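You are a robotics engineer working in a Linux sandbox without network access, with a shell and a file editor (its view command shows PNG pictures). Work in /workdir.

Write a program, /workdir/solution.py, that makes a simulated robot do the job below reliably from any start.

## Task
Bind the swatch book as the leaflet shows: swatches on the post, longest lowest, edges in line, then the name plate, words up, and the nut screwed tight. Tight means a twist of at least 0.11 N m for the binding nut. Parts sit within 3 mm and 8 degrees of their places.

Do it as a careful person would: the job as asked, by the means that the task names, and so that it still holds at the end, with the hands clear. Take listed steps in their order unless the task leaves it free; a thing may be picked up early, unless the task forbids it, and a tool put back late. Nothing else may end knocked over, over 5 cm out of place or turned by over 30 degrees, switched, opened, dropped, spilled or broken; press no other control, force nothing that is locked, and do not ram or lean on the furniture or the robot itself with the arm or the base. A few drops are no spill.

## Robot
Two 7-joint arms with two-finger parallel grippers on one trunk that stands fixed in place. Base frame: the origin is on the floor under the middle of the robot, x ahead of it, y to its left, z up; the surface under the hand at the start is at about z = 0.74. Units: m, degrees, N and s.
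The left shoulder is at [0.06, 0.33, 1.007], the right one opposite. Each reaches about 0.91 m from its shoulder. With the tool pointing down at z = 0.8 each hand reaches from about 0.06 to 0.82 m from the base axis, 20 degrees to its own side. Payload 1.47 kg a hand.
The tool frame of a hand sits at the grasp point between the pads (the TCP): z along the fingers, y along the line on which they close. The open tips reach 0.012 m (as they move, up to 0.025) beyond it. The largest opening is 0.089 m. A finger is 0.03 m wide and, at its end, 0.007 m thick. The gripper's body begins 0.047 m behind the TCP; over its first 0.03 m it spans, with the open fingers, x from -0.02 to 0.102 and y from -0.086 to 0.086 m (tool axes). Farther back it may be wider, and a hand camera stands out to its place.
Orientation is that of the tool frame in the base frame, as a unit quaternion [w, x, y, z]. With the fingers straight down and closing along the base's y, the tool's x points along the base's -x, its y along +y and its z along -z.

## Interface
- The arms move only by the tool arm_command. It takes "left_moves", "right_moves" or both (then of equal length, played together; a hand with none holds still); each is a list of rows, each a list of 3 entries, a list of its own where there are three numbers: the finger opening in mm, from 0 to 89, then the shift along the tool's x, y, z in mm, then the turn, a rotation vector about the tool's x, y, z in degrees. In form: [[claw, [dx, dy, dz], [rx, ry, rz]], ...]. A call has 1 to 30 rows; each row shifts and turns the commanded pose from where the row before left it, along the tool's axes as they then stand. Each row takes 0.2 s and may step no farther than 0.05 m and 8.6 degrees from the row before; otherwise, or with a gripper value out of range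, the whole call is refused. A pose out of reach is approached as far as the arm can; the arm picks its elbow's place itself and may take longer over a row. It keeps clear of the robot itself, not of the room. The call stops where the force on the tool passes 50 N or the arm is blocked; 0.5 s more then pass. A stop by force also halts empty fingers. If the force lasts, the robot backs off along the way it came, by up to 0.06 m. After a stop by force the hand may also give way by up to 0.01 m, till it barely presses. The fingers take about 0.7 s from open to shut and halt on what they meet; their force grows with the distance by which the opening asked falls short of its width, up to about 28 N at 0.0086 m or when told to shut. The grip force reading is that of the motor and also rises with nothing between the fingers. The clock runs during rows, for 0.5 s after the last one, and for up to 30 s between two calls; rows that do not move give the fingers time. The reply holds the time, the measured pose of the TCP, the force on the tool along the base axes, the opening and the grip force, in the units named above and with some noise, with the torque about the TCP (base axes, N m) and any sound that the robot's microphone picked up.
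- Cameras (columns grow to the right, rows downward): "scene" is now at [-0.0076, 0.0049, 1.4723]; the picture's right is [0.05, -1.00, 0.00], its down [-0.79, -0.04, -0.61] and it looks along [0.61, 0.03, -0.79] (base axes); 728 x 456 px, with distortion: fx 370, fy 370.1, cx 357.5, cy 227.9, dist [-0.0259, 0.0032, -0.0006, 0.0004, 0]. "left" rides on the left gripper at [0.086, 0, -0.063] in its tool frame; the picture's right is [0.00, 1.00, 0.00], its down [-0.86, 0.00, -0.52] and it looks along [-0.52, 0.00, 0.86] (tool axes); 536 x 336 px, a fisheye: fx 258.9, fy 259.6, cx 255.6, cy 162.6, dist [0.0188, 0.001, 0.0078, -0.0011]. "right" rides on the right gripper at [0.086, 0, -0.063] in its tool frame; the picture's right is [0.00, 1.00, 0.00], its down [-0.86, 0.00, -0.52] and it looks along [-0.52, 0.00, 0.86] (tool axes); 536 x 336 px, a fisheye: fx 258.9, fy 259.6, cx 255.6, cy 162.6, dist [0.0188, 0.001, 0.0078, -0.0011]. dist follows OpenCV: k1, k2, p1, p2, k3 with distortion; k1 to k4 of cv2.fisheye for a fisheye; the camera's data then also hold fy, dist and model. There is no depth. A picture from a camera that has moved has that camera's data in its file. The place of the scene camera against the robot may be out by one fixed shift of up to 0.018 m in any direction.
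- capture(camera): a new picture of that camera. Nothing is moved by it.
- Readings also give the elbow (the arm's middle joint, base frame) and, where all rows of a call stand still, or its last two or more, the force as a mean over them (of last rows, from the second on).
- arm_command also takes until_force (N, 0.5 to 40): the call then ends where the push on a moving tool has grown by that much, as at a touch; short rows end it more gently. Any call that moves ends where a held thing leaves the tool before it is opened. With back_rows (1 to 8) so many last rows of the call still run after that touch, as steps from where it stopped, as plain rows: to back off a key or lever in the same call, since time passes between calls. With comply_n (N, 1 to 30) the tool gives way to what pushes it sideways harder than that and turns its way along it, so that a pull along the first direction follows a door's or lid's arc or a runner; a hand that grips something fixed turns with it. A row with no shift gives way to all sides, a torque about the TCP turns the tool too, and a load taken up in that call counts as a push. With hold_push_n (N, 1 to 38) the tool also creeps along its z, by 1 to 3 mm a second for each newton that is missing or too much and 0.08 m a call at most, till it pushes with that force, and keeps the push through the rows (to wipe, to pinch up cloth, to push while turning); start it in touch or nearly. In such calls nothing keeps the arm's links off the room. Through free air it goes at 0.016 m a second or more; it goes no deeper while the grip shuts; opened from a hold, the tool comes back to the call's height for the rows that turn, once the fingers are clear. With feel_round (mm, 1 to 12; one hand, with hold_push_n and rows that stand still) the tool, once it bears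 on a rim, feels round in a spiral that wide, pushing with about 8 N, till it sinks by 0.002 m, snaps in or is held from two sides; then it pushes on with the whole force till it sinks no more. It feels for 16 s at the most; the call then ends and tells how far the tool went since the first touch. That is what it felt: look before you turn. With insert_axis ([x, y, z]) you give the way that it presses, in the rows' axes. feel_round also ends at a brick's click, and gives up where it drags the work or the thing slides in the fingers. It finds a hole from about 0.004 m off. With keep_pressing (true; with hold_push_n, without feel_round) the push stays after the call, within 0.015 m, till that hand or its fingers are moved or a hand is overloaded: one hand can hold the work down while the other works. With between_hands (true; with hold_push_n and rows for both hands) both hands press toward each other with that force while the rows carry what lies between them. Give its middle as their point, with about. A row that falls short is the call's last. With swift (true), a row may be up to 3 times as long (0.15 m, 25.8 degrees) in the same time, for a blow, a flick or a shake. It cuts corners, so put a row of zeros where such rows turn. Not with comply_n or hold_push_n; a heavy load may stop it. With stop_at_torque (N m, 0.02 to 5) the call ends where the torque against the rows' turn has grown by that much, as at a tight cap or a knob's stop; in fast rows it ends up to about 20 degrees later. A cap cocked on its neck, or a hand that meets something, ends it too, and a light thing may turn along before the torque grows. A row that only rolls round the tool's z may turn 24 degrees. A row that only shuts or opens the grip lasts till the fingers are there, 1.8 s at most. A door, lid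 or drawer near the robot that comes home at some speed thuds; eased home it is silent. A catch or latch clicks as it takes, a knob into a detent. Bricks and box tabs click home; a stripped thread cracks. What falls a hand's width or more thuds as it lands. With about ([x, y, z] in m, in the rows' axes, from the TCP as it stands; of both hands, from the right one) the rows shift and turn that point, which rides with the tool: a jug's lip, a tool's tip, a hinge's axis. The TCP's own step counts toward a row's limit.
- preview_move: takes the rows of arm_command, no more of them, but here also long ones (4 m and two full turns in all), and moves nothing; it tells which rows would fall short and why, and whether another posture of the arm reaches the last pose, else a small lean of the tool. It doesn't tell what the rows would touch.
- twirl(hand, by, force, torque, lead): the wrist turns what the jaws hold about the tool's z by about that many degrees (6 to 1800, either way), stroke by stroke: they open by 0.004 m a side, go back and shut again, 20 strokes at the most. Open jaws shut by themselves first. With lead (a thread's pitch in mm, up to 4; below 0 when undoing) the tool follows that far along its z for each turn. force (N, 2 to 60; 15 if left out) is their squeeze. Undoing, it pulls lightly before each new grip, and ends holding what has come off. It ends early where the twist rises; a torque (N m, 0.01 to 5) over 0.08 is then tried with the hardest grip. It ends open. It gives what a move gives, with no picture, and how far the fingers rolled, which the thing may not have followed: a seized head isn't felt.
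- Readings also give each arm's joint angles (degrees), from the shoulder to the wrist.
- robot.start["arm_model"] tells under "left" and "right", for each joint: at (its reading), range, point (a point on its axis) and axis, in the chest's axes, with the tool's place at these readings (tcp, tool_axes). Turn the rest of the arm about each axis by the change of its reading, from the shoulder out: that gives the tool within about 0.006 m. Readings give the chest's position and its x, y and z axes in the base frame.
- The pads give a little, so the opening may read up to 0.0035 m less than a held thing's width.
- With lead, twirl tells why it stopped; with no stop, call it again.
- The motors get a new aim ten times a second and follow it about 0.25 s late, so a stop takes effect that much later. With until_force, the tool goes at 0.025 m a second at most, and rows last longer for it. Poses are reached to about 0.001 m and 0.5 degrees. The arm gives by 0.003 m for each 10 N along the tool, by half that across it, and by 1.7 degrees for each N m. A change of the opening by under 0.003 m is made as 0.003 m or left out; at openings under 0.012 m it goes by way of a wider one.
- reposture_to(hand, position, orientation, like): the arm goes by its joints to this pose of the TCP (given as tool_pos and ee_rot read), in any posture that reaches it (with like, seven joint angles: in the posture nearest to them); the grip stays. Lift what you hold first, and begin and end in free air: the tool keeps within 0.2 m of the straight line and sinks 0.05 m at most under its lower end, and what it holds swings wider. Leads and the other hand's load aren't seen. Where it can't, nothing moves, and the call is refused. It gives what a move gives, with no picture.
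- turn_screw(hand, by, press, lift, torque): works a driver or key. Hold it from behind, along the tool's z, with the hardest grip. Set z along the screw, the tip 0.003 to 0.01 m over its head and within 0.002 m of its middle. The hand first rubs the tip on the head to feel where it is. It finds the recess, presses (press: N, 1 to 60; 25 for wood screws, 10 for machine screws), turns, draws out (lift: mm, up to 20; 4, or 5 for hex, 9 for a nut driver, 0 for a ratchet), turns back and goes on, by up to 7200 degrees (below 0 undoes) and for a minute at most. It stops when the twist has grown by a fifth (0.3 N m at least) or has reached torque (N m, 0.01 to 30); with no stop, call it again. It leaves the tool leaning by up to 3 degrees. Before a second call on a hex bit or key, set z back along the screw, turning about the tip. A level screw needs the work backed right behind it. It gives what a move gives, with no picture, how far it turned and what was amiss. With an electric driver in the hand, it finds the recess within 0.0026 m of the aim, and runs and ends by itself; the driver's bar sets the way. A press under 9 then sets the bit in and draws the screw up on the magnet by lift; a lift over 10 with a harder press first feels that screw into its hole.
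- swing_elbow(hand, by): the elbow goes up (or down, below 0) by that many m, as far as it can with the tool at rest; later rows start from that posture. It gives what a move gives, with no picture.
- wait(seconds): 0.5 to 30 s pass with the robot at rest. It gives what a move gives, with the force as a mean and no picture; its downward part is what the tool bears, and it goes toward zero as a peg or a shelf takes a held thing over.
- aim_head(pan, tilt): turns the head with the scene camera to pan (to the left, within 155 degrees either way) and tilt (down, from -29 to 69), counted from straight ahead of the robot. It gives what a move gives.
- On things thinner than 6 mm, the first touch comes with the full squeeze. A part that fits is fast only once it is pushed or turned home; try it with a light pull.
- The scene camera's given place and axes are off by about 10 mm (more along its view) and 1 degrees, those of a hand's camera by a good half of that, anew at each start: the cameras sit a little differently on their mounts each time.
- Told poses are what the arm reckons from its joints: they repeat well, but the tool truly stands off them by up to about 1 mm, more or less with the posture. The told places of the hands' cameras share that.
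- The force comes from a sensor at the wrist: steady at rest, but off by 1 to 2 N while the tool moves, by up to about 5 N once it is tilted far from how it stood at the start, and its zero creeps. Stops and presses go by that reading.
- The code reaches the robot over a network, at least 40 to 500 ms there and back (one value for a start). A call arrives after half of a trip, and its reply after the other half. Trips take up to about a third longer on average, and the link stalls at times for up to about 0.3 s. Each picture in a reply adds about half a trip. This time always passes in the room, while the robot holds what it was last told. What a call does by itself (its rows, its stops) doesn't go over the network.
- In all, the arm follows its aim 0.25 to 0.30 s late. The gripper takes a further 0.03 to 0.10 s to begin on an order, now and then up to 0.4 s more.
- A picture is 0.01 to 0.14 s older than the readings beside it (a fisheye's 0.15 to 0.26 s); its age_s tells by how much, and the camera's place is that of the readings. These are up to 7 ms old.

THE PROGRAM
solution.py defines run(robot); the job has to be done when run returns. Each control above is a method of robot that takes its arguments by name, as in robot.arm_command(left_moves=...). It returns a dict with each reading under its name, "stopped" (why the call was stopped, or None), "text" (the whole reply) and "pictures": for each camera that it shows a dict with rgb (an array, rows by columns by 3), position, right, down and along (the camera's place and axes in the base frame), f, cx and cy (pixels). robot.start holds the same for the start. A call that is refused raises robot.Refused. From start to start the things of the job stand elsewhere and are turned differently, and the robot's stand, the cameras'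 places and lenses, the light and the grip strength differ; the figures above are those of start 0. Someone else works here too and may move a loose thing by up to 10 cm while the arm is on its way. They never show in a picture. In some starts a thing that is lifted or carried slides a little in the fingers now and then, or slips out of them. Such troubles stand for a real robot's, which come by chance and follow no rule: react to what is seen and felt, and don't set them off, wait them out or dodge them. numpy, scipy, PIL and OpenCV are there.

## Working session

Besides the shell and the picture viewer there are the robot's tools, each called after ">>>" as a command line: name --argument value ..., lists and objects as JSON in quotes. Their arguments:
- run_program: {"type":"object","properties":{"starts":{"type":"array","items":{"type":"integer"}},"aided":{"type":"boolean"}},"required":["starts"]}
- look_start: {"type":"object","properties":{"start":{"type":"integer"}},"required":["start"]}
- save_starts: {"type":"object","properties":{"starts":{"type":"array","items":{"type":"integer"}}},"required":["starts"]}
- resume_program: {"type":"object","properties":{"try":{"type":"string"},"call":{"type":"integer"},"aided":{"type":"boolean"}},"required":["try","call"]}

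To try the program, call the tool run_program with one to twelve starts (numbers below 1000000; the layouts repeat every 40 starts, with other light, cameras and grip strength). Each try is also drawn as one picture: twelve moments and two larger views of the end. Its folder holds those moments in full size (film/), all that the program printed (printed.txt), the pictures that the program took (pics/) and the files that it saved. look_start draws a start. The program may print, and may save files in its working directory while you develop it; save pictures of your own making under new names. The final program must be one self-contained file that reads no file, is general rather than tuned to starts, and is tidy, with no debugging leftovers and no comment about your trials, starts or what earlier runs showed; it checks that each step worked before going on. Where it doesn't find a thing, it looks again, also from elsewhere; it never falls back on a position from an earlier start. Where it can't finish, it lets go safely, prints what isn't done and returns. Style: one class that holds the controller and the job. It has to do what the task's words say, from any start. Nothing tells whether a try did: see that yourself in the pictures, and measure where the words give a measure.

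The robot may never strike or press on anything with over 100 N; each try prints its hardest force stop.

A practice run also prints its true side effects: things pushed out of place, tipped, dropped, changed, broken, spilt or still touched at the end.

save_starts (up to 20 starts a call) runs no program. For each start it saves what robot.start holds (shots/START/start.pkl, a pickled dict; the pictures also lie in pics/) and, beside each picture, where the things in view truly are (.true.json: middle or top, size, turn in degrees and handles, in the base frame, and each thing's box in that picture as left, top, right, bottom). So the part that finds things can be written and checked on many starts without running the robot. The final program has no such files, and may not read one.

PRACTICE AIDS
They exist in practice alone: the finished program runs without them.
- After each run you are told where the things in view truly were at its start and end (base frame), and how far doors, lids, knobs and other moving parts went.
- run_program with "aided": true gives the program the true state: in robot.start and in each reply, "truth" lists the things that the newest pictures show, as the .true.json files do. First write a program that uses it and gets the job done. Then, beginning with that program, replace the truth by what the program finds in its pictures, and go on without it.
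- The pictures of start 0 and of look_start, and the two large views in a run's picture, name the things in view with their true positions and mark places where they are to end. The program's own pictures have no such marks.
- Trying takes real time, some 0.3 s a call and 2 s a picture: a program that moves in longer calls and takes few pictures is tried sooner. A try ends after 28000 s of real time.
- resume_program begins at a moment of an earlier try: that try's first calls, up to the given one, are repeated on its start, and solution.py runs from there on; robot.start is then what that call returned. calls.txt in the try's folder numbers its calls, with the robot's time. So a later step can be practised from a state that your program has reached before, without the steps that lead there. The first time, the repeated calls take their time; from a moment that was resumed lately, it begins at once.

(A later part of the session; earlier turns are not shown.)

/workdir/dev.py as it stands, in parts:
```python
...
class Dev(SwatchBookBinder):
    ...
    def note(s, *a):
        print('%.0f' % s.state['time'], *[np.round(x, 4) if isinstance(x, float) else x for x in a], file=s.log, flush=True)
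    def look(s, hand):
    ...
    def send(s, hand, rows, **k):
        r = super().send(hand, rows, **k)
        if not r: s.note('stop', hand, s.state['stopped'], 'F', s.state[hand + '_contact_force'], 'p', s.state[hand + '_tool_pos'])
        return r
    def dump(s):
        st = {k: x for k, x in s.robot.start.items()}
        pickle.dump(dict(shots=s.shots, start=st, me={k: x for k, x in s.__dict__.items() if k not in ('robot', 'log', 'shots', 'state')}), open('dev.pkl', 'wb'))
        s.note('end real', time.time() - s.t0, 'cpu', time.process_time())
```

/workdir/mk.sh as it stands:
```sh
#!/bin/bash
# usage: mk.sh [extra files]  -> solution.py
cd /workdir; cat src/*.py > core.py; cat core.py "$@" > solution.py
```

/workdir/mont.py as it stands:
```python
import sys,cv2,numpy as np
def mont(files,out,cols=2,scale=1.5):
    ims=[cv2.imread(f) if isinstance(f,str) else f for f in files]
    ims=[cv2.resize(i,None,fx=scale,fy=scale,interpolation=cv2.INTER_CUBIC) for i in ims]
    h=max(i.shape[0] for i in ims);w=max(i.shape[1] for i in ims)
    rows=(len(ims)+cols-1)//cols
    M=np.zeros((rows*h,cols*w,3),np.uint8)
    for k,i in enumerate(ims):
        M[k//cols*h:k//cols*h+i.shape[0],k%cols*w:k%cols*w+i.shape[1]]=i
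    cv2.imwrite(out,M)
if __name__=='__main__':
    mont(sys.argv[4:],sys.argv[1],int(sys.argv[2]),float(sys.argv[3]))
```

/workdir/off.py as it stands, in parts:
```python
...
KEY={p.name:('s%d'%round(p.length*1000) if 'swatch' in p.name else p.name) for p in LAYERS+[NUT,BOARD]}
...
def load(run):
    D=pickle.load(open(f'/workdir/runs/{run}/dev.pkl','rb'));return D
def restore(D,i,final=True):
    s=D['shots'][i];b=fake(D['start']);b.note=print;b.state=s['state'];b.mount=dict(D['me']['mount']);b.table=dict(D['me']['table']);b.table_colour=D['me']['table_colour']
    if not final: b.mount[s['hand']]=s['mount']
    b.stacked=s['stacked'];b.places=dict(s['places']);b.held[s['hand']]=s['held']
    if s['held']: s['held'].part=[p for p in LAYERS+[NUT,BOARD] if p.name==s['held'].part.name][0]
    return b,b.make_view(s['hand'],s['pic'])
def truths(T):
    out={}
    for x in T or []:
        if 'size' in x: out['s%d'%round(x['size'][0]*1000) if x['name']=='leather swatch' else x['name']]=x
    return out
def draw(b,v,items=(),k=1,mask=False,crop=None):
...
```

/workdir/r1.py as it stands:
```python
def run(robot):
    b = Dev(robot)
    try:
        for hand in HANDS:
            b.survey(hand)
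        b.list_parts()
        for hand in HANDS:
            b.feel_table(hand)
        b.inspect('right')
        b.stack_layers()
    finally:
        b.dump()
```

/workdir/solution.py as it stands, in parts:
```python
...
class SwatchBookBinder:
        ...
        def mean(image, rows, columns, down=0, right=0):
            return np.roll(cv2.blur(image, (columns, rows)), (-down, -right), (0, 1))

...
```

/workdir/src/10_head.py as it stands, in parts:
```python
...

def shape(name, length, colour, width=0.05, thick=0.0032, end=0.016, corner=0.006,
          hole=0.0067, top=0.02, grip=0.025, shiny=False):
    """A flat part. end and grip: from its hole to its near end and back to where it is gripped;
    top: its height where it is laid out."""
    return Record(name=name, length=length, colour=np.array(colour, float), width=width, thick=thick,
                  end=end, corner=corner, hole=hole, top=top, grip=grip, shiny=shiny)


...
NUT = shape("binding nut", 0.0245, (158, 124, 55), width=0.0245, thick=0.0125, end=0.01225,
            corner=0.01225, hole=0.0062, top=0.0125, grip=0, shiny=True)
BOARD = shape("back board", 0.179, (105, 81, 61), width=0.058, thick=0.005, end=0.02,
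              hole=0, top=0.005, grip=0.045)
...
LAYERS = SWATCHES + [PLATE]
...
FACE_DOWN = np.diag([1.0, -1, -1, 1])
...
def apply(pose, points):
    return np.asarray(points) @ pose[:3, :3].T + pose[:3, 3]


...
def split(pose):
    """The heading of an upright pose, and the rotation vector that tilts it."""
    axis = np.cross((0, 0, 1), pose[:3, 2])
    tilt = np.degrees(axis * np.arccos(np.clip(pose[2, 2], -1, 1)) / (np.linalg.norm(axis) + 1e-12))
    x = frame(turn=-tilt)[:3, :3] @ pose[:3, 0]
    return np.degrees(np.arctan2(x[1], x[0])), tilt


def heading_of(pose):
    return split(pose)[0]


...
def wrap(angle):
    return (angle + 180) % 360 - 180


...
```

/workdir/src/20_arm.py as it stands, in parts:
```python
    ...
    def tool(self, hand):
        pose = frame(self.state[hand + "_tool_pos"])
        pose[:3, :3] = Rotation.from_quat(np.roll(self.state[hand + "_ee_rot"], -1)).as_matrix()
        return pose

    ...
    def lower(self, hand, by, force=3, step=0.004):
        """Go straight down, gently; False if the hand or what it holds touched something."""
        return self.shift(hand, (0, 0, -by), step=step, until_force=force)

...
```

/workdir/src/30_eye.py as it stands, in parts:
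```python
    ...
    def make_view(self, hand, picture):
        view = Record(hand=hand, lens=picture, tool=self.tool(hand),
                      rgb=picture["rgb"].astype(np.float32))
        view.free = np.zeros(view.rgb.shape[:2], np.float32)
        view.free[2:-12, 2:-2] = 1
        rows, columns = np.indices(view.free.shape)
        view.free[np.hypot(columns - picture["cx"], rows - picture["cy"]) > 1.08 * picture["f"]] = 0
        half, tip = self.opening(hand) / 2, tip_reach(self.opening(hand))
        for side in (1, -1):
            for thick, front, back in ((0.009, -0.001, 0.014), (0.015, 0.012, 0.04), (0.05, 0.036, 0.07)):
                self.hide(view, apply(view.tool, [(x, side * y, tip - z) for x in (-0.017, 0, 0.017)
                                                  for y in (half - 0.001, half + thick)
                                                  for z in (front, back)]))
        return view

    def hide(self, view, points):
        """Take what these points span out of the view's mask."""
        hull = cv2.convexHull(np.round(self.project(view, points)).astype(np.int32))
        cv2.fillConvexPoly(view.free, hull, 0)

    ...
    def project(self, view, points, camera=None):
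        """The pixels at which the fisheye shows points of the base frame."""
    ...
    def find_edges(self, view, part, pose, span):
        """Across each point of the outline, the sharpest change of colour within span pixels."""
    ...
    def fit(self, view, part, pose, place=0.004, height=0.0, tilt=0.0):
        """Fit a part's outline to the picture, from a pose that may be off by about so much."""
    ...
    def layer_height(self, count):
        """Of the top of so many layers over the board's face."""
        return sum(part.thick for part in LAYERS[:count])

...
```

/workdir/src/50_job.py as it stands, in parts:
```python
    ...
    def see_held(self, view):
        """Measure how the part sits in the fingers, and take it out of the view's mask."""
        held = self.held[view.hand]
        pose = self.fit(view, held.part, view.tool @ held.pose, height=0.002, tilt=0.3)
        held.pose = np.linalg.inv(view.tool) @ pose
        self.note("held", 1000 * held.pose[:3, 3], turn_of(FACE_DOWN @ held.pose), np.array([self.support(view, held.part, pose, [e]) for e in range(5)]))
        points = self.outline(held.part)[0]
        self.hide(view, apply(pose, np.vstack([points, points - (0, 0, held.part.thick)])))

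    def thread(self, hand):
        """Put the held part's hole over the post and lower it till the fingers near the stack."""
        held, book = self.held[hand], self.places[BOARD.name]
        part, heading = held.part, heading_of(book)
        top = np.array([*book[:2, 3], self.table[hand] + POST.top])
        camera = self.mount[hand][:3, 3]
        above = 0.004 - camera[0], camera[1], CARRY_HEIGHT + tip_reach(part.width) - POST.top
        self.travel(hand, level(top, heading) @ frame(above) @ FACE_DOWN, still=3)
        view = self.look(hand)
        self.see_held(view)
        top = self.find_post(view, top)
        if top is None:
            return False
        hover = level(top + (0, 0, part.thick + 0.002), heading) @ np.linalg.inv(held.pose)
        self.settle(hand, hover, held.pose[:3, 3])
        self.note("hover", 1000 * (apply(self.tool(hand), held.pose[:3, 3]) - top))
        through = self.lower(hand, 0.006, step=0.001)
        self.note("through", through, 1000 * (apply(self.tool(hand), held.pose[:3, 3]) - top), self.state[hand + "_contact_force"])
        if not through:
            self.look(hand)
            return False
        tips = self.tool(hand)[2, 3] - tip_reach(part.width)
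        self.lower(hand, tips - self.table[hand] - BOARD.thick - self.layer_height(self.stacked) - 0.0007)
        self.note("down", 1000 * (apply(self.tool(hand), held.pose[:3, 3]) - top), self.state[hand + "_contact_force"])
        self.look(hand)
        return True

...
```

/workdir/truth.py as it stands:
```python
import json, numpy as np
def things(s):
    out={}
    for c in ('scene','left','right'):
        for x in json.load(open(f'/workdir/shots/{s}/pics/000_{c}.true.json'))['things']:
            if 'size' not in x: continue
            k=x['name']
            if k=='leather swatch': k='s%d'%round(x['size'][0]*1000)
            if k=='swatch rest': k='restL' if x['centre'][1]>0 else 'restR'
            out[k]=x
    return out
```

```bash
cd /workdir; export OMP_NUM_THREADS=1 OPENBLAS_NUM_THREADS=1; grep " look " runs/010_start0/dev.txt | tail -8 | cut -c1-60; python3 - <<'E'
from off import *
D=load('010_start0');ims=[]
for i in (14,18):
    b,v=restore(D,i);h=b.held[v.hand];pose=v.tool@h.pose
    im=draw(b,v,[(h.part,pose)],k=3,crop=(140,0,400,336),mask=True);ims.append(im)
    for span in (10,4,2):
        f=b.find_edges(v,h.part,pose,span)
        for e in (0,1,3,4): m=(f.edges==e)&f.seen;print(span,e,f.offset[m].round(1)[:20])
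mont(ims,'v/a.png',2,1)
E
```

```text
110 look 12 right run/inspect/look_at j [ 43  34 -14  76   8
118 look 13 right run/stack_layers/pick j [  8  29  13 103  
137 look 14 right run/stack_layers/thread j [ 48  43 -18  81
145 look 15 right run/stack_layers/thread j [ 45  41 -18  91
151 look 16 right stack_layers/inspect/look_at j [ 47  35 -1
161 look 17 left run/stack_layers/pick j [  6  12   2 128  -
180 look 18 left run/stack_layers/thread j [  2  38  32  94 
186 look 19 left run/stack_layers/thread j [ 10  46  31  85 
10 0 [-1.5 -1.2 -1.3 -1.2 -1.2 -1.2 -1.5 -1.2 -5.1 -1.4 -4.6 -0.9 -4.9 -1.3 -0.9 -0.8 -1. ]
10 1 [ 0.5 -0.3 -0.1  0.  -0.1 -0.  -0.   0.2  0.  -0.   0.1 -0.1  0.1  0.2  0.8  0.6  0.2 -0.1 -0.1  0. ]
10 3 [-0.2 -0.1  0.2  0.3  0.5  0.5  0.3  0.2  0.  -0.1  0.4  0.4 -0.1 -0.2 -0.1  0.1  0.1 -0.  -0.2 -0.3]
10 4 [-0.2 -0.2 -0.  -0.7 -0.5  0.7 -1.8 -3.  -4.7 -5.9 -5.9 -5.8 -4.9 -3.4 -1.8  2.2 -0.8 -0.2 -0.   0.2]
4 0 [-1.5 -1.2 -1.3 -1.2 -1.2 -1.2 -1.5 -1.2 -1.1 -1.4 -1.2 -0.9 -1.2 -1.3 -0.9 -0.8 -1. ]
4 1 [ 0.5 -0.3 -0.1  0.  -0.1 -0.  -0.   0.   0.  -0.1 -0.2 -0.   0.2  0.  -0.   0.1 -0.1  0.1  0.2  0.8]
4 3 [-0.1 -0.2 -0.1  0.2  0.3  0.5  0.5  0.3  0.2  0.  -0.1  0.4  0.4 -0.1 -0.2 -0.1  0.1  0.1 -0.1 -0. ]
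4 4 [-0.2 -0.2 -0.  -0.7 -0.5  0.7  0.1 -3.  -1.6 -1.7 -1.9 -1.6 -1.6 -3.4 -1.8 -0.4 -0.8 -0.2 -0.   0.2]
2 0 [-1.5 -1.2 -1.3 -1.2 -1.2 -1.2 -1.5 -1.2 -1.1 -1.4 -1.2 -0.9 -1.2 -1.3 -0.9 -0.8 -1. ]
2 1 [ 0.5 -0.3 -0.1  0.  -0.1 -0.   0.3 -0.8 -0.  -0.   0.   0.  -0.1 -0.2 -0.   0.2  0.  -0.   0.1 -0.1]
2 3 [-0.1 -0.2 -0.1  0.2  0.3  0.5  0.5  0.3  0.2  0.  -0.1  0.4  0.4 -0.1 -0.2 -0.1  0.1  0.1 -0.1 -0. ]
2 4 [-0.2 -0.2 -0.  -0.7 -0.5  0.7  0.1 -0.7 -1.6 -1.7 -1.9 -1.6 -1.6 -1.1 -1.8 -0.4 -0.8 -0.2 -0.   0.2]
10 0 [ 0.9  1.   1.2  1.2  1.4 -3.  -2.6 -2.4 -2.2 -2.  -1.8 -1.8 -1.5 -1.3 -1.3  0.2 -0.8]
10 1 [-4.3 -4.5 -4.1 -4.1 -3.9  0.   0.4  2.2  0.4  0.2  0.2  0.4  0.4  0.4]
10 3 [ 0.1  0.2 -3.4 -3.6 -3.5 -3.3 -3.5]
10 4 [ 0.2 -0.1 -0.  -0.1  0.   0.3  0.2  0.3  0.3  0.2  0.2  0.1  0.2  0.3  0.3  0.2 -0.1 -0.1  0.1  0.1]
4 0 [ 0.9  1.   1.2  1.2  1.4 -3.  -2.6 -2.4 -2.2 -2.  -1.8 -1.8 -1.5 -1.3 -1.3  0.2 -0.8]
4 1 [-4.3 -4.5 -4.1 -4.1 -3.9 -0.6 -0.4 -0.3  0.2  0.2  0.   0.4  2.2  0.4  0.2  0.2  0.4  0.4  0.4  0.5]
4 3 [-0.1  0.1  0.2  0.3  0.4  0.5  0.8  1.   1.2  1.2 -3.4 -3.6 -3.5 -3.3 -3.5]
4 4 [ 0.2 -0.1 -0.  -0.1  0.   0.3  0.2  0.3  0.3  0.2  0.2  0.1  0.2  0.3  0.3  0.2 -0.1 -0.1  0.1  0.1]
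2 0 [ 0.9  1.   1.2  1.2  1.4  1.5  1.7 -2.4 -2.2 -2.  -1.8 -1.8 -1.5 -1.3 -1.3  0.2 -0.8]
2 1 [ 0.7 -0.6  2.5  0.9 -1.  -0.7 -0.9 -0.6 -0.4 -0.3  0.2  0.2  0.   0.4  2.2  0.4  0.2  0.2  0.4  0.4]
2 3 [-0.1  0.1  0.2  0.3  0.4  0.5  0.8  1.   1.2  1.2  1.4  1.7  2.   2.1 -0.7 -0.9  0.3 -2.5]
2 4 [ 0.2 -0.1 -0.  -0.1  0.   0.3  0.2  0.3  0.3  0.2  0.2  0.1  0.2  0.3  0.3  0.2 -0.1 -0.1  0.1  0.1]
```

View /workdir/v/a.png

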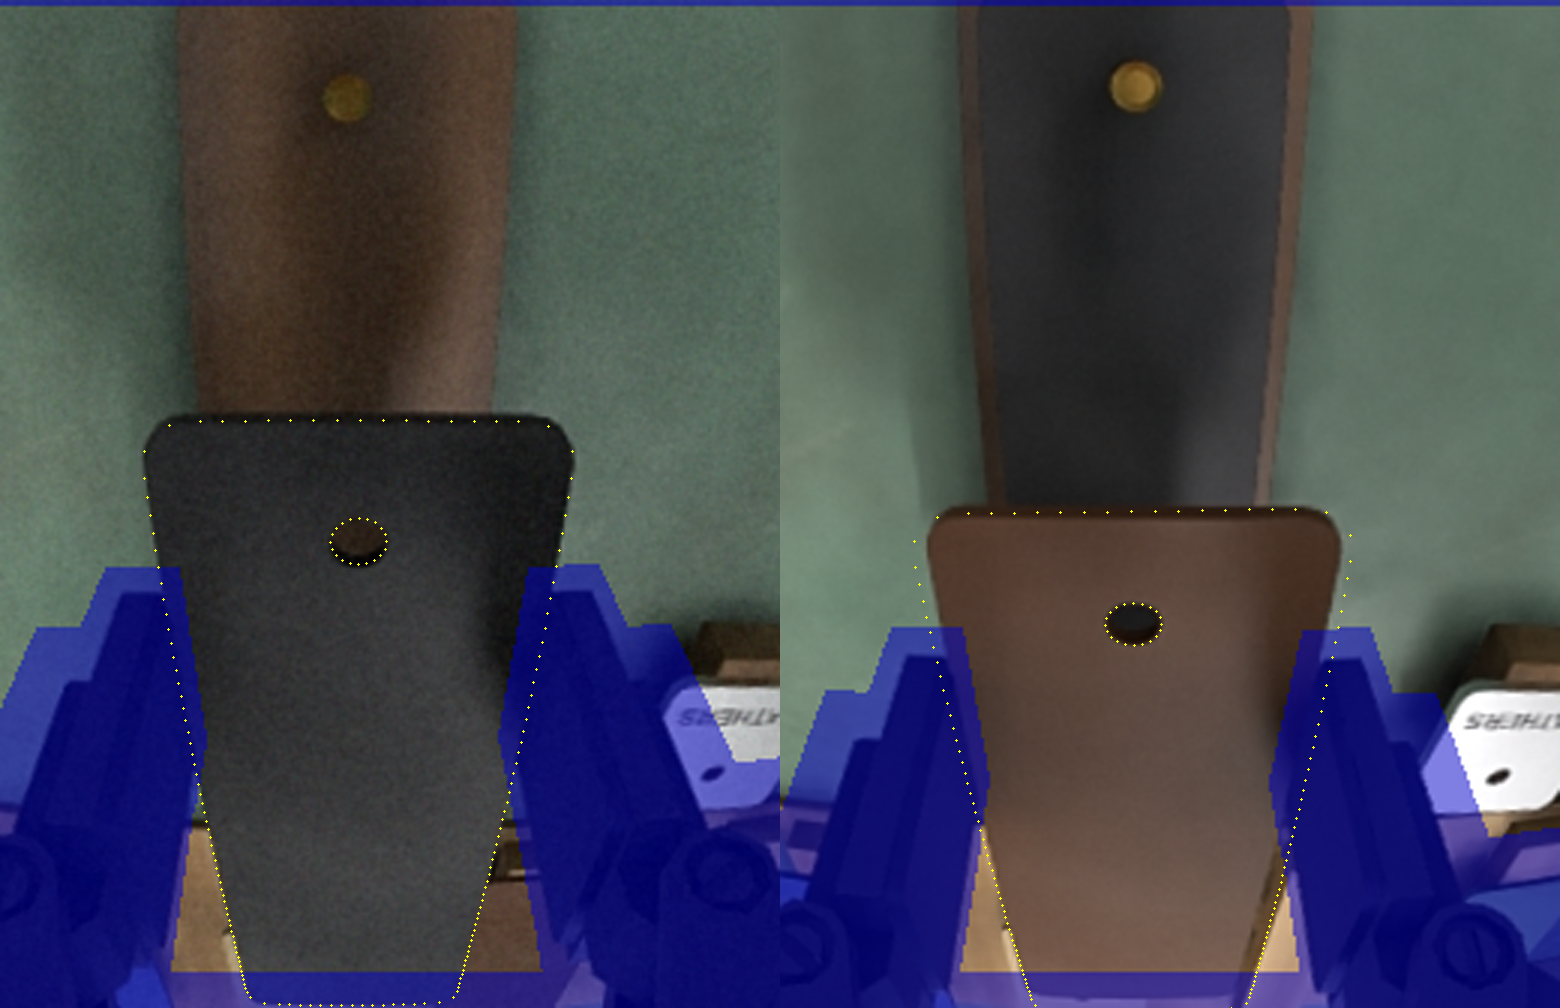

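```bash
cd /workdir; python3 - <<'E'
p='/workdir/src/50_job.py';s=open(p).read()
s=s.replace('''        pose = self.fit(view, held.part, view.tool @ held.pose, height=0.002, tilt=0.3)
''','''        for side in (1, -1):
            self.hide(view, apply(view.tool @ held.pose, [(x - held.part.grip, side * y, 0)
                                                          for x in (0.012, -0.13) for y in (0.015, 0.04)]))
        pose = self.fit(view, held.part, view.tool @ held.pose, place=0.002, height=0.0005, tilt=0.3)
''')
s=s.replace('''        self.lower(hand, tips - self.table[hand] - BOARD.thick - self.layer_height(self.stacked) - 0.0007)
''','''        self.lower(hand, tips - self.table[hand] - BOARD.thick - self.layer_height(self.stacked) - 0.0007, force=5, step=0.003)
''')
open(p,'w').write(s)
E
sed -i "s/s.note('stop', hand, s.state\['stopped'\],/s.note('stop', hand, s.state['stopped'][:70],/" dev.py
./mk.sh dev.py r1.py
```

```text
(no output)
```

>>> run_program --starts '[0]' --aided true

```text
start 0: the program ran to its end; ended at 536 s after 267 calls; force stops 0; side effects: none; picture: runs/011_start0/film.png
truly, at the start (base frame, m): back board middle [0.586, 0.029, 0.762], turned 91.0 degrees; leather swatch middle [0.592, -0.173, 0.758], turned -94.0 degrees; leather swatch middle [0.521, 0.235, 0.758], turned -90.0 degrees; leather swatch middle [0.436, -0.161, 0.758], turned -94.0 degrees; leather swatch middle [0.677, 0.235, 0.758], turned -90.0 degrees; leather swatch middle [0.443, 0.234, 0.758], turned -90.0 degrees; leather swatch middle [0.67, -0.179, 0.758], turned -94.0 degrees; leather swatch middle [0.599, 0.235, 0.758], turned -90.0 degrees; leather swatch middle [0.514, -0.167, 0.758], turned -94.0 degrees; name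 plate middle [0.483, 0.108, 0.758], turned -96.0 degrees; binding nut middle [0.457, -0.002, 0.746], turned 173.0 degrees; swatch rest middle [0.56, 0.235, 0.748], turned -90.0 degrees; plate block middle [0.483, 0.108, 0.748], turned -96.0 degrees; swatch rest middle [0.553, -0.17, 0.748], turned -94.0 degrees; brown mailer left inner wall middle [0.59, -0.391, 0.741], turned to 0.0 degrees (shut 90.0, open 0.0); brown mailer left wall top middle [0.59, -0.425, 0.741], turned to 0.0 degrees (shut 90.0, open 0.0)
truly, at the end (base frame, m): back board middle [0.586, 0.028, 0.762], turned 91.0 degrees; leather swatch middle [0.585, 0.018, 0.746], turned 92.0 degrees; leather swatch middle [0.586, 0.012, 0.749], turned 91.0 degrees; leather swatch middle [0.587, 0.006, 0.752], turned 91.0 degrees; leather swatch middle [0.586, -0.001, 0.755], turned 92.0 degrees; leather swatch middle [0.586, -0.008, 0.758], turned 92.0 degrees; leather swatch middle [0.586, -0.014, 0.761], turned 92.0 degrees; leather swatch middle [0.587, -0.02, 0.764], turned 90.0 degrees; leather swatch middle [0.586, -0.027, 0.767], turned 92.0 degrees; name plate middle [0.587, -0.034, 0.773], turned 91.0 degrees; binding nut middle [0.457, -0.002, 0.746], turned 173.0 degrees; brown mailer left front ear middle [0.506, -0.471, 0.741], turned to -0.0 degrees (shut 90.0, open 0.0); plate block middle [0.483, 0.108, 0.748], turned -96.0 degrees; brown mailer front wall middle [0.505, -0.58, 0.741], turned to 0.0 degrees (shut 90.0, open 0.0); brown mailer left outer wall middle [0.59, -0.46, 0.741], turned to -0.0 degrees (shut 90.0, open 0.0); brown mailer left wall top middle [0.59, -0.425, 0.741], turned to 0.0 degrees (shut 90.0, open 0.0)
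truly, parts that move: brown mailer left inner wall turns from 90 (shut) to 0 (open) degrees: 0 at the start, 0 to 0 on the way, 0 at the end; brown mailer left wall top turns from 90 (shut) to 0 (open) degrees: 0 at the start, 0 to 0 on the way, 0 at the end; brown mailer left front ear turns from 90 (shut) to 0 (open) degrees: -0 at the start, -0 to -0 on the way, -0 at the end; brown mailer front wall turns from 90 (shut) to 0 (open) degrees: 0 at the start, 0 to 0 on the way, 0 at the end; brown mailer left outer wall turns from 90 (shut) to 0 (open) degrees: -0 at the start, -0 to -0 on the way, -0 at the end
```

```bash
cd /workdir; grep -v " look " runs/011_start0/dev.txt | tail -n +9 | cut -c1-150; tail -3 runs/011_start0/calls.txt
```

```text
110 book [-0.07  0.18 -0.04] -89.1273 0.98689854 [0.99]
119 seen black swatch [ 0.46 -0.12  0.76] -0.0694 0.98977166
134 gripped black swatch 0.0497 15.0 [24.63 -0.61 17.25] [-0.09  0.24  0.05]
143 held [24.6   0.5  17.21] [-0.1   0.23 -0.63] [1.   1.   0.   1.   0.94]
143 post [-0.45 -0.6 ] 26.659447 0.7268 [84.81 63.81 26.11]
147 hover [-0.33  0.15  4.96]
150 through True [ 0.07  0.15 -1.04] [-0.3, -0.5, 0.1]
153 down [  0.37  -0.35 -33.14] [0.0, -0.4, -0.2]
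159 book [-0.1  -1.45  2.45] -89.2844 0.9558081 [0.99 0.91]
159 layer black swatch [-0.8   0.06  3.2 ] 0.8821 0.6650059
169 seen brown swatch [0.18 0.35 0.04] -0.04 0.96363825
176 gripped brown swatch 0.0499 14.8 [25.   -0.55 17.13] [0.   0.16 0.12]
184 held [23.54  0.58 17.25] [-0.    0.15 -0.34] [1. 1. 0. 1. 1.]
184 post [-0.3   0.75] 53.50387 0.8398 [144.88 110.88  49.  ]
188 hover [ 0.2  -0.09  5.12]
191 through True [ 0.3  -0.09 -0.48] [0.1, 0.4, 0.6]
194 down [  0.2   -0.19 -29.88] [-0.2, 0.7, 0.3]
200 book [ 1.07  1.03 -2.18] -89.4193 0.9519165 [0.99 0.79 0.52]
200 layer brown swatch [-0.02 -0.01  6.4 ] 0.6428 0.8519468
211 seen red swatch [ 0.19 -0.04  0.27] 0.1292 1.0
218 gripped red swatch 0.0497 16.4 [24.84  0.   17.51] [0.23 0.41 0.03]
227 held [24.85  0.53 17.35] [ 0.21  0.4  -0.66] [0.97 1.   0.   1.   1.  ]
227 post [-1.05 -0.3 ] 64.92809 0.8094 [167.   133.93  63.06]
240 hover [ 0.08 -0.48  5.22]
242 through True [ 0.08 -0.38 -0.68] [-0.1, -0.5, 0.1]
245 down [ -0.22  -0.43 -26.11] [0.0, -0.3, -0.3]
251 book [-0.55 -1.65  0.44] -89.1673 0.9849533 [0.99 0.87 0.58 0.27]
251 layer red swatch [-0.54  0.01  9.6 ] -0.1319 1.0
263 seen blue swatch [ 0.31 -0.69 -0.69] 0.2979 1.0
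280 gripped blue swatch 0.0497 13.5 [25.35 -0.67 17.29] [ 0.16 -0.   -0.02]
289 held [25.    0.6  16.92] [ 0.13 -0.02 -0.88] [1. 1. 0. 1. 1.]
289 post [-0.45  0.6 ] 41.094894 0.813 [131.    99.    43.12]
302 hover [-0.2   0.32  5.44]
304 through True [ 0.1  -0.18 -1.36] [-0.1, 0.6, 0.0]
307 down [  0.12  -0.05 -22.69] [0.3, 0.4, 0.1]
313 book [ 0.2   0.19 -0.85] -89.3852 0.93017197 [0.99 0.83 0.51 0.24 0.7 ]
313 layer blue swatch [-0.19  0.52 12.8 ] 1.1074 0.98255813
321 seen green swatch [-0.06 -1.05 -0.36] -0.0329 0.94168663
328 gripped green swatch 0.0497 13.8 [25.32 -0.31 16.86] [-0.   -0.   -0.03]
337 held [25.09  0.6  16.69] [-0.03  0.01 -0.89] [1. 1. 1. 1. 1.]
337 post [-0.75  0.45] 53.890656 0.8202 [140.75 106.48  47.5 ]
341 hover [-0.05  0.17  5.51]
344 through True [-0.25  0.17 -0.59] [-0.2, 0.9, 0.1]
346 down [ -0.35  -0.33 -19.89] [-0.1, 0.6, 0.1]
352 book [0.11 0.06 0.11] -89.3185 0.8870057 [0.99 0.82 0.52 0.26 0.7  0.77]
352 layer green swatch [ 0.05  0.37 16.  ] 1.8904 0.93850935
363 seen orange swatch [ 0.26 -0.04  0.47] 0.1038 0.9993626
373 gripped orange swatch 0.0497 14.3 [25.28 -0.41 17.52] [ 0.09 -0.24  0.12]
382 held [25.13  0.51 17.31] [ 0.05 -0.2  -0.22] [0.94 1.   1.   1.   1.  ]
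382 post [-0.75  0.3 ] 34.316277 0.7047 [81.38 63.38 27.  ]
388 hover [-0.24  0.3   5.39]
391 through True [-0.44  0.3  -0.81] [-0.4, -0.6, 0.0]
393 stop right stopped in row 5 (right hand): the force on the tool changed by as muc F [0.0, -0.7, 0.3] p [0.5862, -0.0157, 0.7925]
393 down [-0.44  0.7  -9.21] [0.0, -0.7, 0.3]
399 book [-0.43  0.61  0.29] -89.2007 0.91909176 [0.99 0.89 0.54 0.26 0.65 0.7  0.13]
399 layer orange swatch [ 0.65 -0.34 19.2 ] 0.8323 1.0
410 seen tan swatch [-0.03 -1.15 -0.2 ] 0.0473 0.96006376
420 gripped tan swatch 0.0499 16.8 [25.17  0.03 17.16] [-0.24 -0.08  0.04]
430 held [25.11  0.57 17.21] [-0.28 -0.08 -0.53] [1. 1. 1. 1. 1.]
430 post [-0.3 -0.9] 34.36043 0.8064 [124.13  94.44  41.69]
436 hover [0.25 0.28 4.92]
439 through True [ 0.55  0.18 -0.78] [-0.1, 0.5, 0.1]
441 stop left stopped in row 5 (left hand): the force on the tool changed by as much F [-0.2, 0.7, 0.1] p [0.5874, -0.017, 0.7911]
441 down [ 0.75 -0.02 -9.88] [-0.2, 0.7, 0.1]
447 book [ 1.92 -0.6  -0.82] -88.8243 0.87965107 [0.99 0.91 0.59 0.37 0.75 0.77 0.22 0.92]
447 layer tan swatch [ 0.28 -0.94 22.4 ] -0.5234 1.0
458 seen white swatch [0.3  0.32 0.75] -0.0309 1.0
465 gripped white swatch 0.0499 16.6 [25.15 -0.03 16.99] [ 0.24  0.09 -0.03]
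474 held [25.01  0.5  16.82] [ 0.21  0.19 -0.19] [1.   1.   1.   0.77 1.  ]
474 post [-1.65 -0.15] 20.11898 0.6908 [75.31 58.5  20.31]
478 hover [-0.27 -0.02  4.49]
480 through True [ 0.03  0.08 -1.41] [0.0, -0.4, -0.2]
482 down [-0.31 -0.24 -9.08] [-0.5, -0.7, 2.3]
487 book [-1.87 -0.1   0.74] -89.2029 0.8917222 [0.99 0.9  0.59 0.25 0.69 0.69 0.11 0.91 0.97]
487 layer white swatch [ 0.05  0.28 25.6 ] 1.1962 0.7780749
499 seen name plate [ 0.03  1.83 -3.13] -0.4245 1.0
507 gripped name plate 0.0499 16.6 [15.71 -0.49 16.39] [ 0.33 -0.14 -0.09]
516 held [14.64  0.48 16.03] [ 0.33 -0.01 -0.19] [1.   0.33 1.   0.   1.  ]
516 post [0.45 0.  ] 58.10681 0.8126 [129.61  98.19  42.93]
526 hover [-0.15 -0.05  6.19]
528 through True [-0.85  0.45 -0.71] [0.4, 0.6, -0.2]
529 down [-0.63  0.53 -3.69] [-0.6, 1.1, 2.4]
535 book [0.52 0.76 0.22] -89.2958 0.88830435 [0.99 0.85 0.55 0.26 0.72 0.69 0.12 0.93 0.97 0.86]
535 layer name plate [-0.08 -0.13 29.6 ] 0.7565 0.85294116
535 end real 482.3792 cpu 13.7078
265 532.7 s arm_command
266 535.1 s arm_command
267 535.5 s capture
```

```bash
cd /workdir; export OMP_NUM_THREADS=1 OPENBLAS_NUM_THREADS=1; python3 - <<'E'
from off import *
D=load('011_start0');ims=[]
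S=D['shots'];print([(i,s['tag'].split('/')[-1]) for i,s in enumerate(S) if i>11])
for k,x in truths(S[-1]['truth']).items(): print(k,x['centre'],x['size'],x['yaw'],x['tilt'],x['foot_top_z'])
for i in (15,23,35,39,43,47):
    b,v=restore(D,i);c=b.project(v,np.array([.5865,-.041,.772])).astype(int);ims.append(draw(b,v,k=5,crop=(c[0]-50,c[1]-50,c[0]+50,c[1]+50)))
mont(ims,'v/a.png',3,1)
E
```

```text
[(12, 'look_at'), (13, 'pick'), (14, 'thread'), (15, 'thread'), (16, 'look_at'), (17, 'pick'), (18, 'thread'), (19, 'thread'), (20, 'look_at'), (21, 'pick'), (22, 'thread'), (23, 'thread'), (24, 'look_at'), (25, 'pick'), (26, 'thread'), (27, 'thread'), (28, 'look_at'), (29, 'pick'), (30, 'thread'), (31, 'thread'), (32, 'look_at'), (33, 'pick'), (34, 'thread'), (35, 'thread'), (36, 'look_at'), (37, 'pick'), (38, 'thread'), (39, 'thread'), (40, 'look_at'), (41, 'pick'), (42, 'thread'), (43, 'thread'), (44, 'look_at'), (45, 'pick'), (46, 'thread'), (47, 'thread'), (48, 'look_at')]
back board [0.586, 0.028, 0.762] [0.179, 0.058, 0.044] 91.0 0 [0.74, 0.784]
s154 [0.585, 0.018, 0.746] [0.154, 0.05, 0.003] 92.0 0 [0.745, 0.748]
s141 [0.586, 0.012, 0.749] [0.141, 0.05, 0.003] 91.0 0 [0.748, 0.751]
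s128 [0.587, 0.006, 0.752] [0.128, 0.05, 0.003] 91.0 0 [0.751, 0.754]
s115 [0.586, -0.001, 0.755] [0.115, 0.05, 0.003] 92.0 0 [0.754, 0.757]
s102 [0.586, -0.008, 0.758] [0.102, 0.05, 0.003] 92.0 0 [0.756, 0.759]
s89 [0.586, -0.014, 0.761] [0.089, 0.05, 0.003] 92.0 0 [0.759, 0.762]
s76 [0.587, -0.02, 0.764] [0.076, 0.05, 0.003] 90.0 0 [0.762, 0.765]
s63 [0.586, -0.027, 0.767] [0.063, 0.05, 0.003] 92.0 0 [0.765, 0.768]
name plate [0.587, -0.034, 0.773] [0.049, 0.05, 0.004] 91.0 7 [0.768, 0.778]
binding nut [0.457, -0.002, 0.746] [0.025, 0.025, 0.013] 173.0 0 [0.74, 0.753]
plate block [0.483, 0.108, 0.748] [0.06, 0.026, 0.016] -96.0 0 [0.74, 0.756]
```

View /workdir/v/a.png

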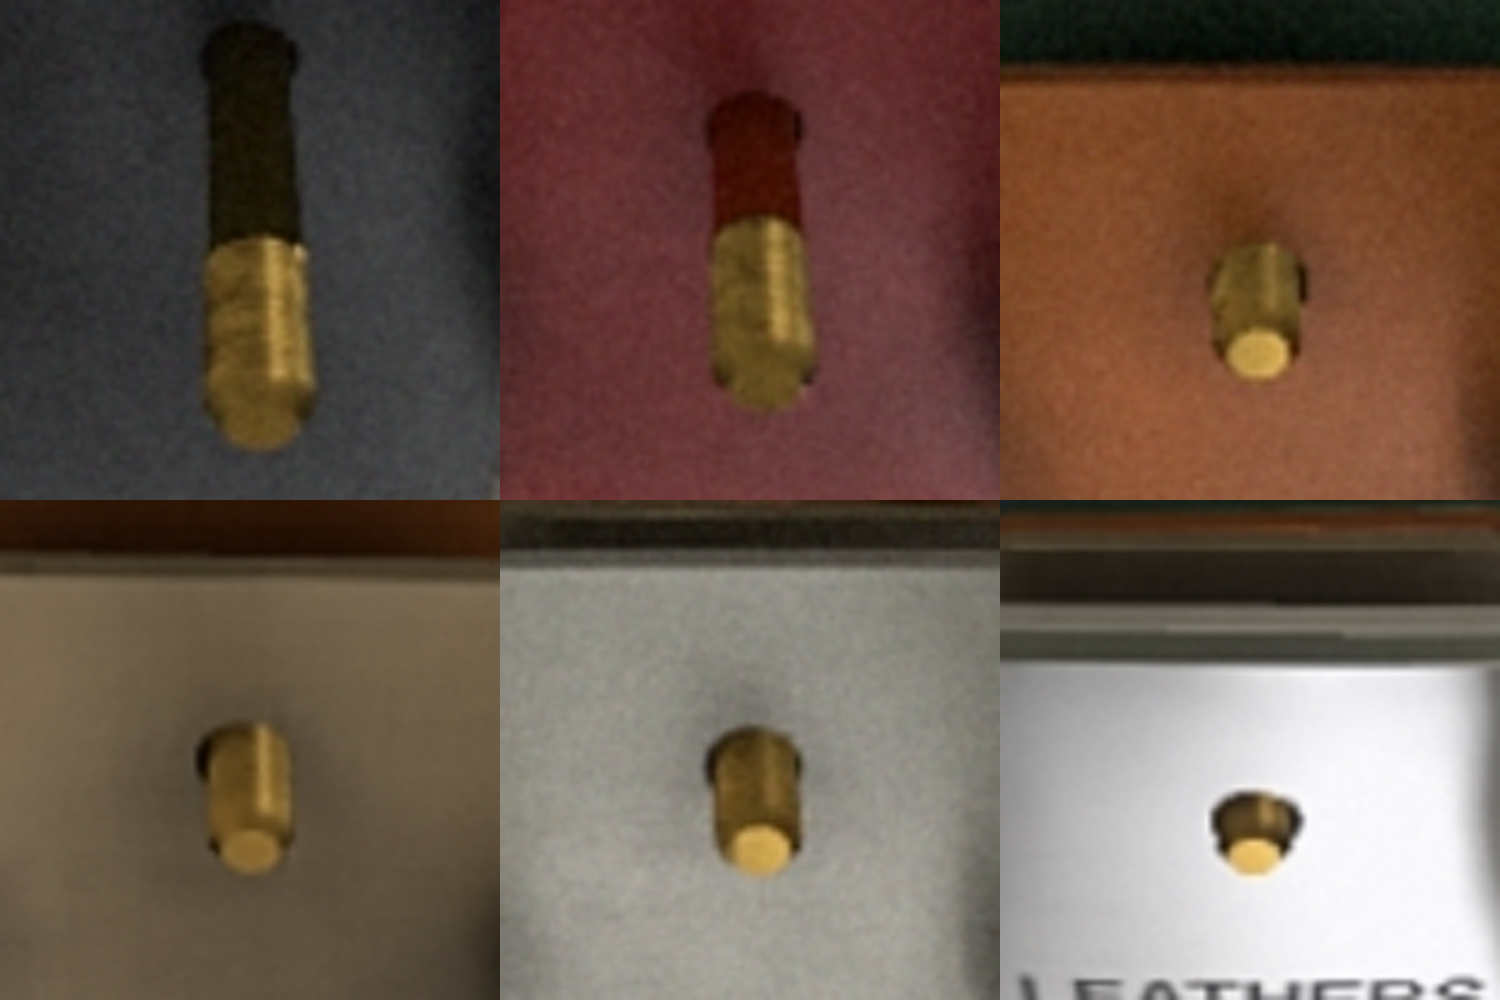

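View /workdir/runs/011_start0/film.png

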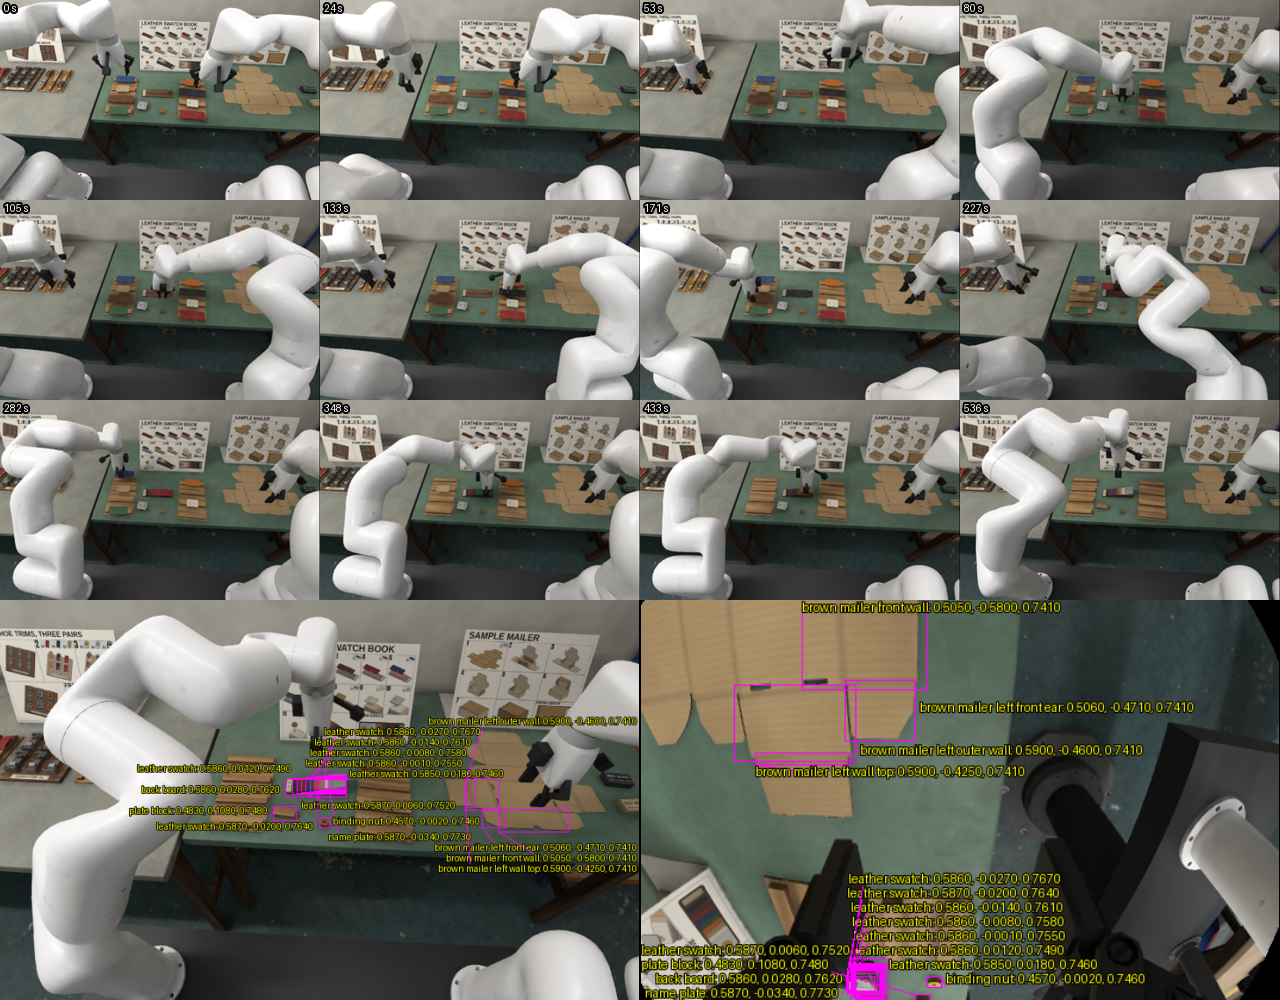

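```bash
cd /workdir; export OMP_NUM_THREADS=1 OPENBLAS_NUM_THREADS=1; sed -i 's/thick=0.0032, end=0.016/thick=0.0029, end=0.016/; s/hole=0.0067, top=0.02, grip/hole=0.0067, top=0.0198, grip/' src/10_head.py
cat > res.py <<'E'
"usage: res.py RUN SHOT body.py -> solution.py that restores the state at that shot; prints the call number"
import sys,pickle,subprocess,numpy as np
run,i,body=sys.argv[1],int(sys.argv[2]),sys.argv[3]
D=pickle.load(open(f'/workdir/runs/{run}/dev.pkl','rb'));s=D['shots'][i];me=D['me']
L=lambda d:'{'+','.join(f'{k!r}:np.array({np.asarray(v).tolist()})' for k,v in d.items())+'}'
h=s['held'];hand=s['hand']
code=f'''
def restored(robot):
    class D2(Dev):
        def measure_arm(s,h): return Record(**{{k:np.array(v) for k,v in {({h:{k:np.asarray(v).tolist() for k,v in a.__dict__.items()} for h,a in me['arms'].items()})!r}[h].items()}})
        def told_mount(s,h): return {L(me['mount'])}[h]
    if 'left_tool_pos' not in robot.start: robot.start.update(robot.wait(seconds=0.5))
    b=D2(robot);b.table={ {k:float(v) for k,v in me['table'].items()} };b.table_colour={L(me['table_colour'])};b.places={L(s['places'])};b.stacked={s['stacked']}
'''
if h: code+=f"    part=[p for p in LAYERS+[NUT,BOARD] if p.name=={h.part.name!r}][0];b.held[{hand!r}]=Record(part=part,pose=np.array({h.pose.tolist()}));b.claw[{hand!r}]=part.width-0.006\n"
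code+='    return b\n'
open('/workdir/v/restored.py','w').write(code)
subprocess.run(['/workdir/mk.sh','dev.py','v/restored.py',body])
calls=[l.split() for l in open(f'/workdir/runs/{run}/calls.txt') if 'capture' in l]
print('call',int(calls[len(calls)-len(D['shots'])+i][0])-1,'hand',hand,s['tag'],'stacked',s['stacked'])
E
python3 - <<'E'
from off import *
D=load('011_start0');S=D['shots'];o=[]
for i in range(14,48,4):
    b,v=restore(D,i);p=b.held[v.hand].part;t=truths(S[i]['truth'])[KEY[p.name]];o.append(wrap(t['yaw']+180-heading_of(v.tool@FACE_DOWN)))
    b,v=restore(D,i+1);t=truths(S[i+1]['truth'])[KEY[p.name]];o.append(wrap(t['yaw']+180-heading_of(v.tool@FACE_DOWN)))
print(np.array(o),np.mean(o))
E
cat > r3.py <<'E'
def run(robot):
    b = restored(robot); hand='right'
    def st(t): b.note(t,1000*apply(b.tool(hand),b.held[hand].pose[:3,3]),b.state[hand+'_contact_force'],b.state[hand+'_torque'])
    try:
        st('start')
        for k in range(5):
            free=b.lower(hand,0.002,force=3,step=0.001); st('lower %s'%free)
            if free: break
            R=b.tool(hand)[:3,:3].T
            pts=[np.array([0,0,0])]+[np.array([0.0008*np.cos(a),0.0008*np.sin(a),-0.0006]) for a in np.arange(9)*np.pi/4]+[np.array([0,0,-0.0006])]
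            b.send(hand,[(R@(q-p),np.zeros(3)) for p,q in zip(pts,pts[1:])]); st('wiggle')
        b.look(hand)
    finally:
        b.dump()
E
python3 res.py 011_start0 35 r3.py
```

```text
[ 0.03 -0.62 -0.13  0.03  0.19  0.19  0.03 -0.46  0.43  0.38  0.03  0.03  0.11  0.03 -0.13 -0.21 -0.13  0.35] 0.006669644803095152
call 191 hand right run/stack_layers/thread stacked 5
```

>>> resume_program --try "011_start0" --call 191 --aided true

```text
start 0: the program ran to its end; ended at 395 s after 2 calls; force stops 0; side effects: sw orange is still touched; picture: runs/012_start0/film.png
truly, at the start (base frame, m): back board middle [0.586, 0.029, 0.762], turned 91.0 degrees; leather swatch middle [0.592, -0.173, 0.758], turned -94.0 degrees; leather swatch middle [0.521, 0.235, 0.758], turned -90.0 degrees; leather swatch middle [0.436, -0.161, 0.758], turned -94.0 degrees; leather swatch middle [0.677, 0.235, 0.758], turned -90.0 degrees; leather swatch middle [0.443, 0.234, 0.758], turned -90.0 degrees; leather swatch middle [0.67, -0.179, 0.758], turned -94.0 degrees; leather swatch middle [0.599, 0.235, 0.758], turned -90.0 degrees; leather swatch middle [0.514, -0.167, 0.758], turned -94.0 degrees; name plate middle [0.483, 0.108, 0.758], turned -96.0 degrees; binding nut middle [0.457, -0.002, 0.746], turned 173.0 degrees; swatch rest middle [0.56, 0.235, 0.748], turned -90.0 degrees; plate block middle [0.483, 0.108, 0.748], turned -96.0 degrees; swatch rest middle [0.553, -0.17, 0.748], turned -94.0 degrees; brown mailer left inner wall middle [0.59, -0.391, 0.741], turned to 0.0 degrees (shut 90.0, open 0.0); brown mailer left wall top middle [0.59, -0.425, 0.741], turned to 0.0 degrees (shut 90.0, open 0.0)
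truly, at the end (base frame, m): back board middle [0.586, 0.028, 0.762], turned 91.0 degrees; leather swatch middle [0.585, 0.019, 0.746], turned 92.0 degrees; leather swatch middle [0.586, 0.013, 0.749], turned 91.0 degrees; leather swatch middle [0.586, 0.007, 0.752], turned 91.0 degrees; leather swatch middle [0.586, -0.001, 0.755], turned 92.0 degrees; leather swatch middle [0.586, -0.007, 0.758], turned 92.0 degrees; leather swatch middle [0.586, -0.013, 0.771], turned 91.0 degrees; leather swatch middle [0.599, 0.235, 0.758], turned -90.0 degrees; leather swatch middle [0.514, -0.167, 0.758], turned -94.0 degrees; name plate middle [0.483, 0.108, 0.758], turned -96.0 degrees; binding nut middle [0.457, -0.002, 0.746], turned 173.0 degrees; swatch rest middle [0.553, -0.17, 0.748], turned -94.0 degrees; plate block middle [0.483, 0.108, 0.748], turned -96.0 degrees; swatch rest middle [0.56, 0.235, 0.748], turned -90.0 degrees; leaflet middle [0.877, -0.052, 0.873], turned -90.0 degrees; pronged buckle middle [0.61, 0.62, 0.762], turned -2.0 degrees
truly, parts that move: brown mailer left inner wall turns from 90 (shut) to 0 (open) degrees: 0 at the start, 0 to 0 on the way, 0 at the end; brown mailer left wall top turns from 90 (shut) to 0 (open) degrees: 0 at the start, 0 to 0 on the way, 0 at the end; brown mailer left front ear turns from 90 (shut) to 0 (open) degrees: -0 at the start, -0 to -0 on the way, -0 at the end; brown mailer front wall turns from 90 (shut) to 0 (open) degrees: 0 at the start, 0 to 0 on the way, 0 at the end; brown mailer left outer wall turns from 90 (shut) to 0 (open) degrees: -0 at the start, -0 to -0 on the way, -0 at the end
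```

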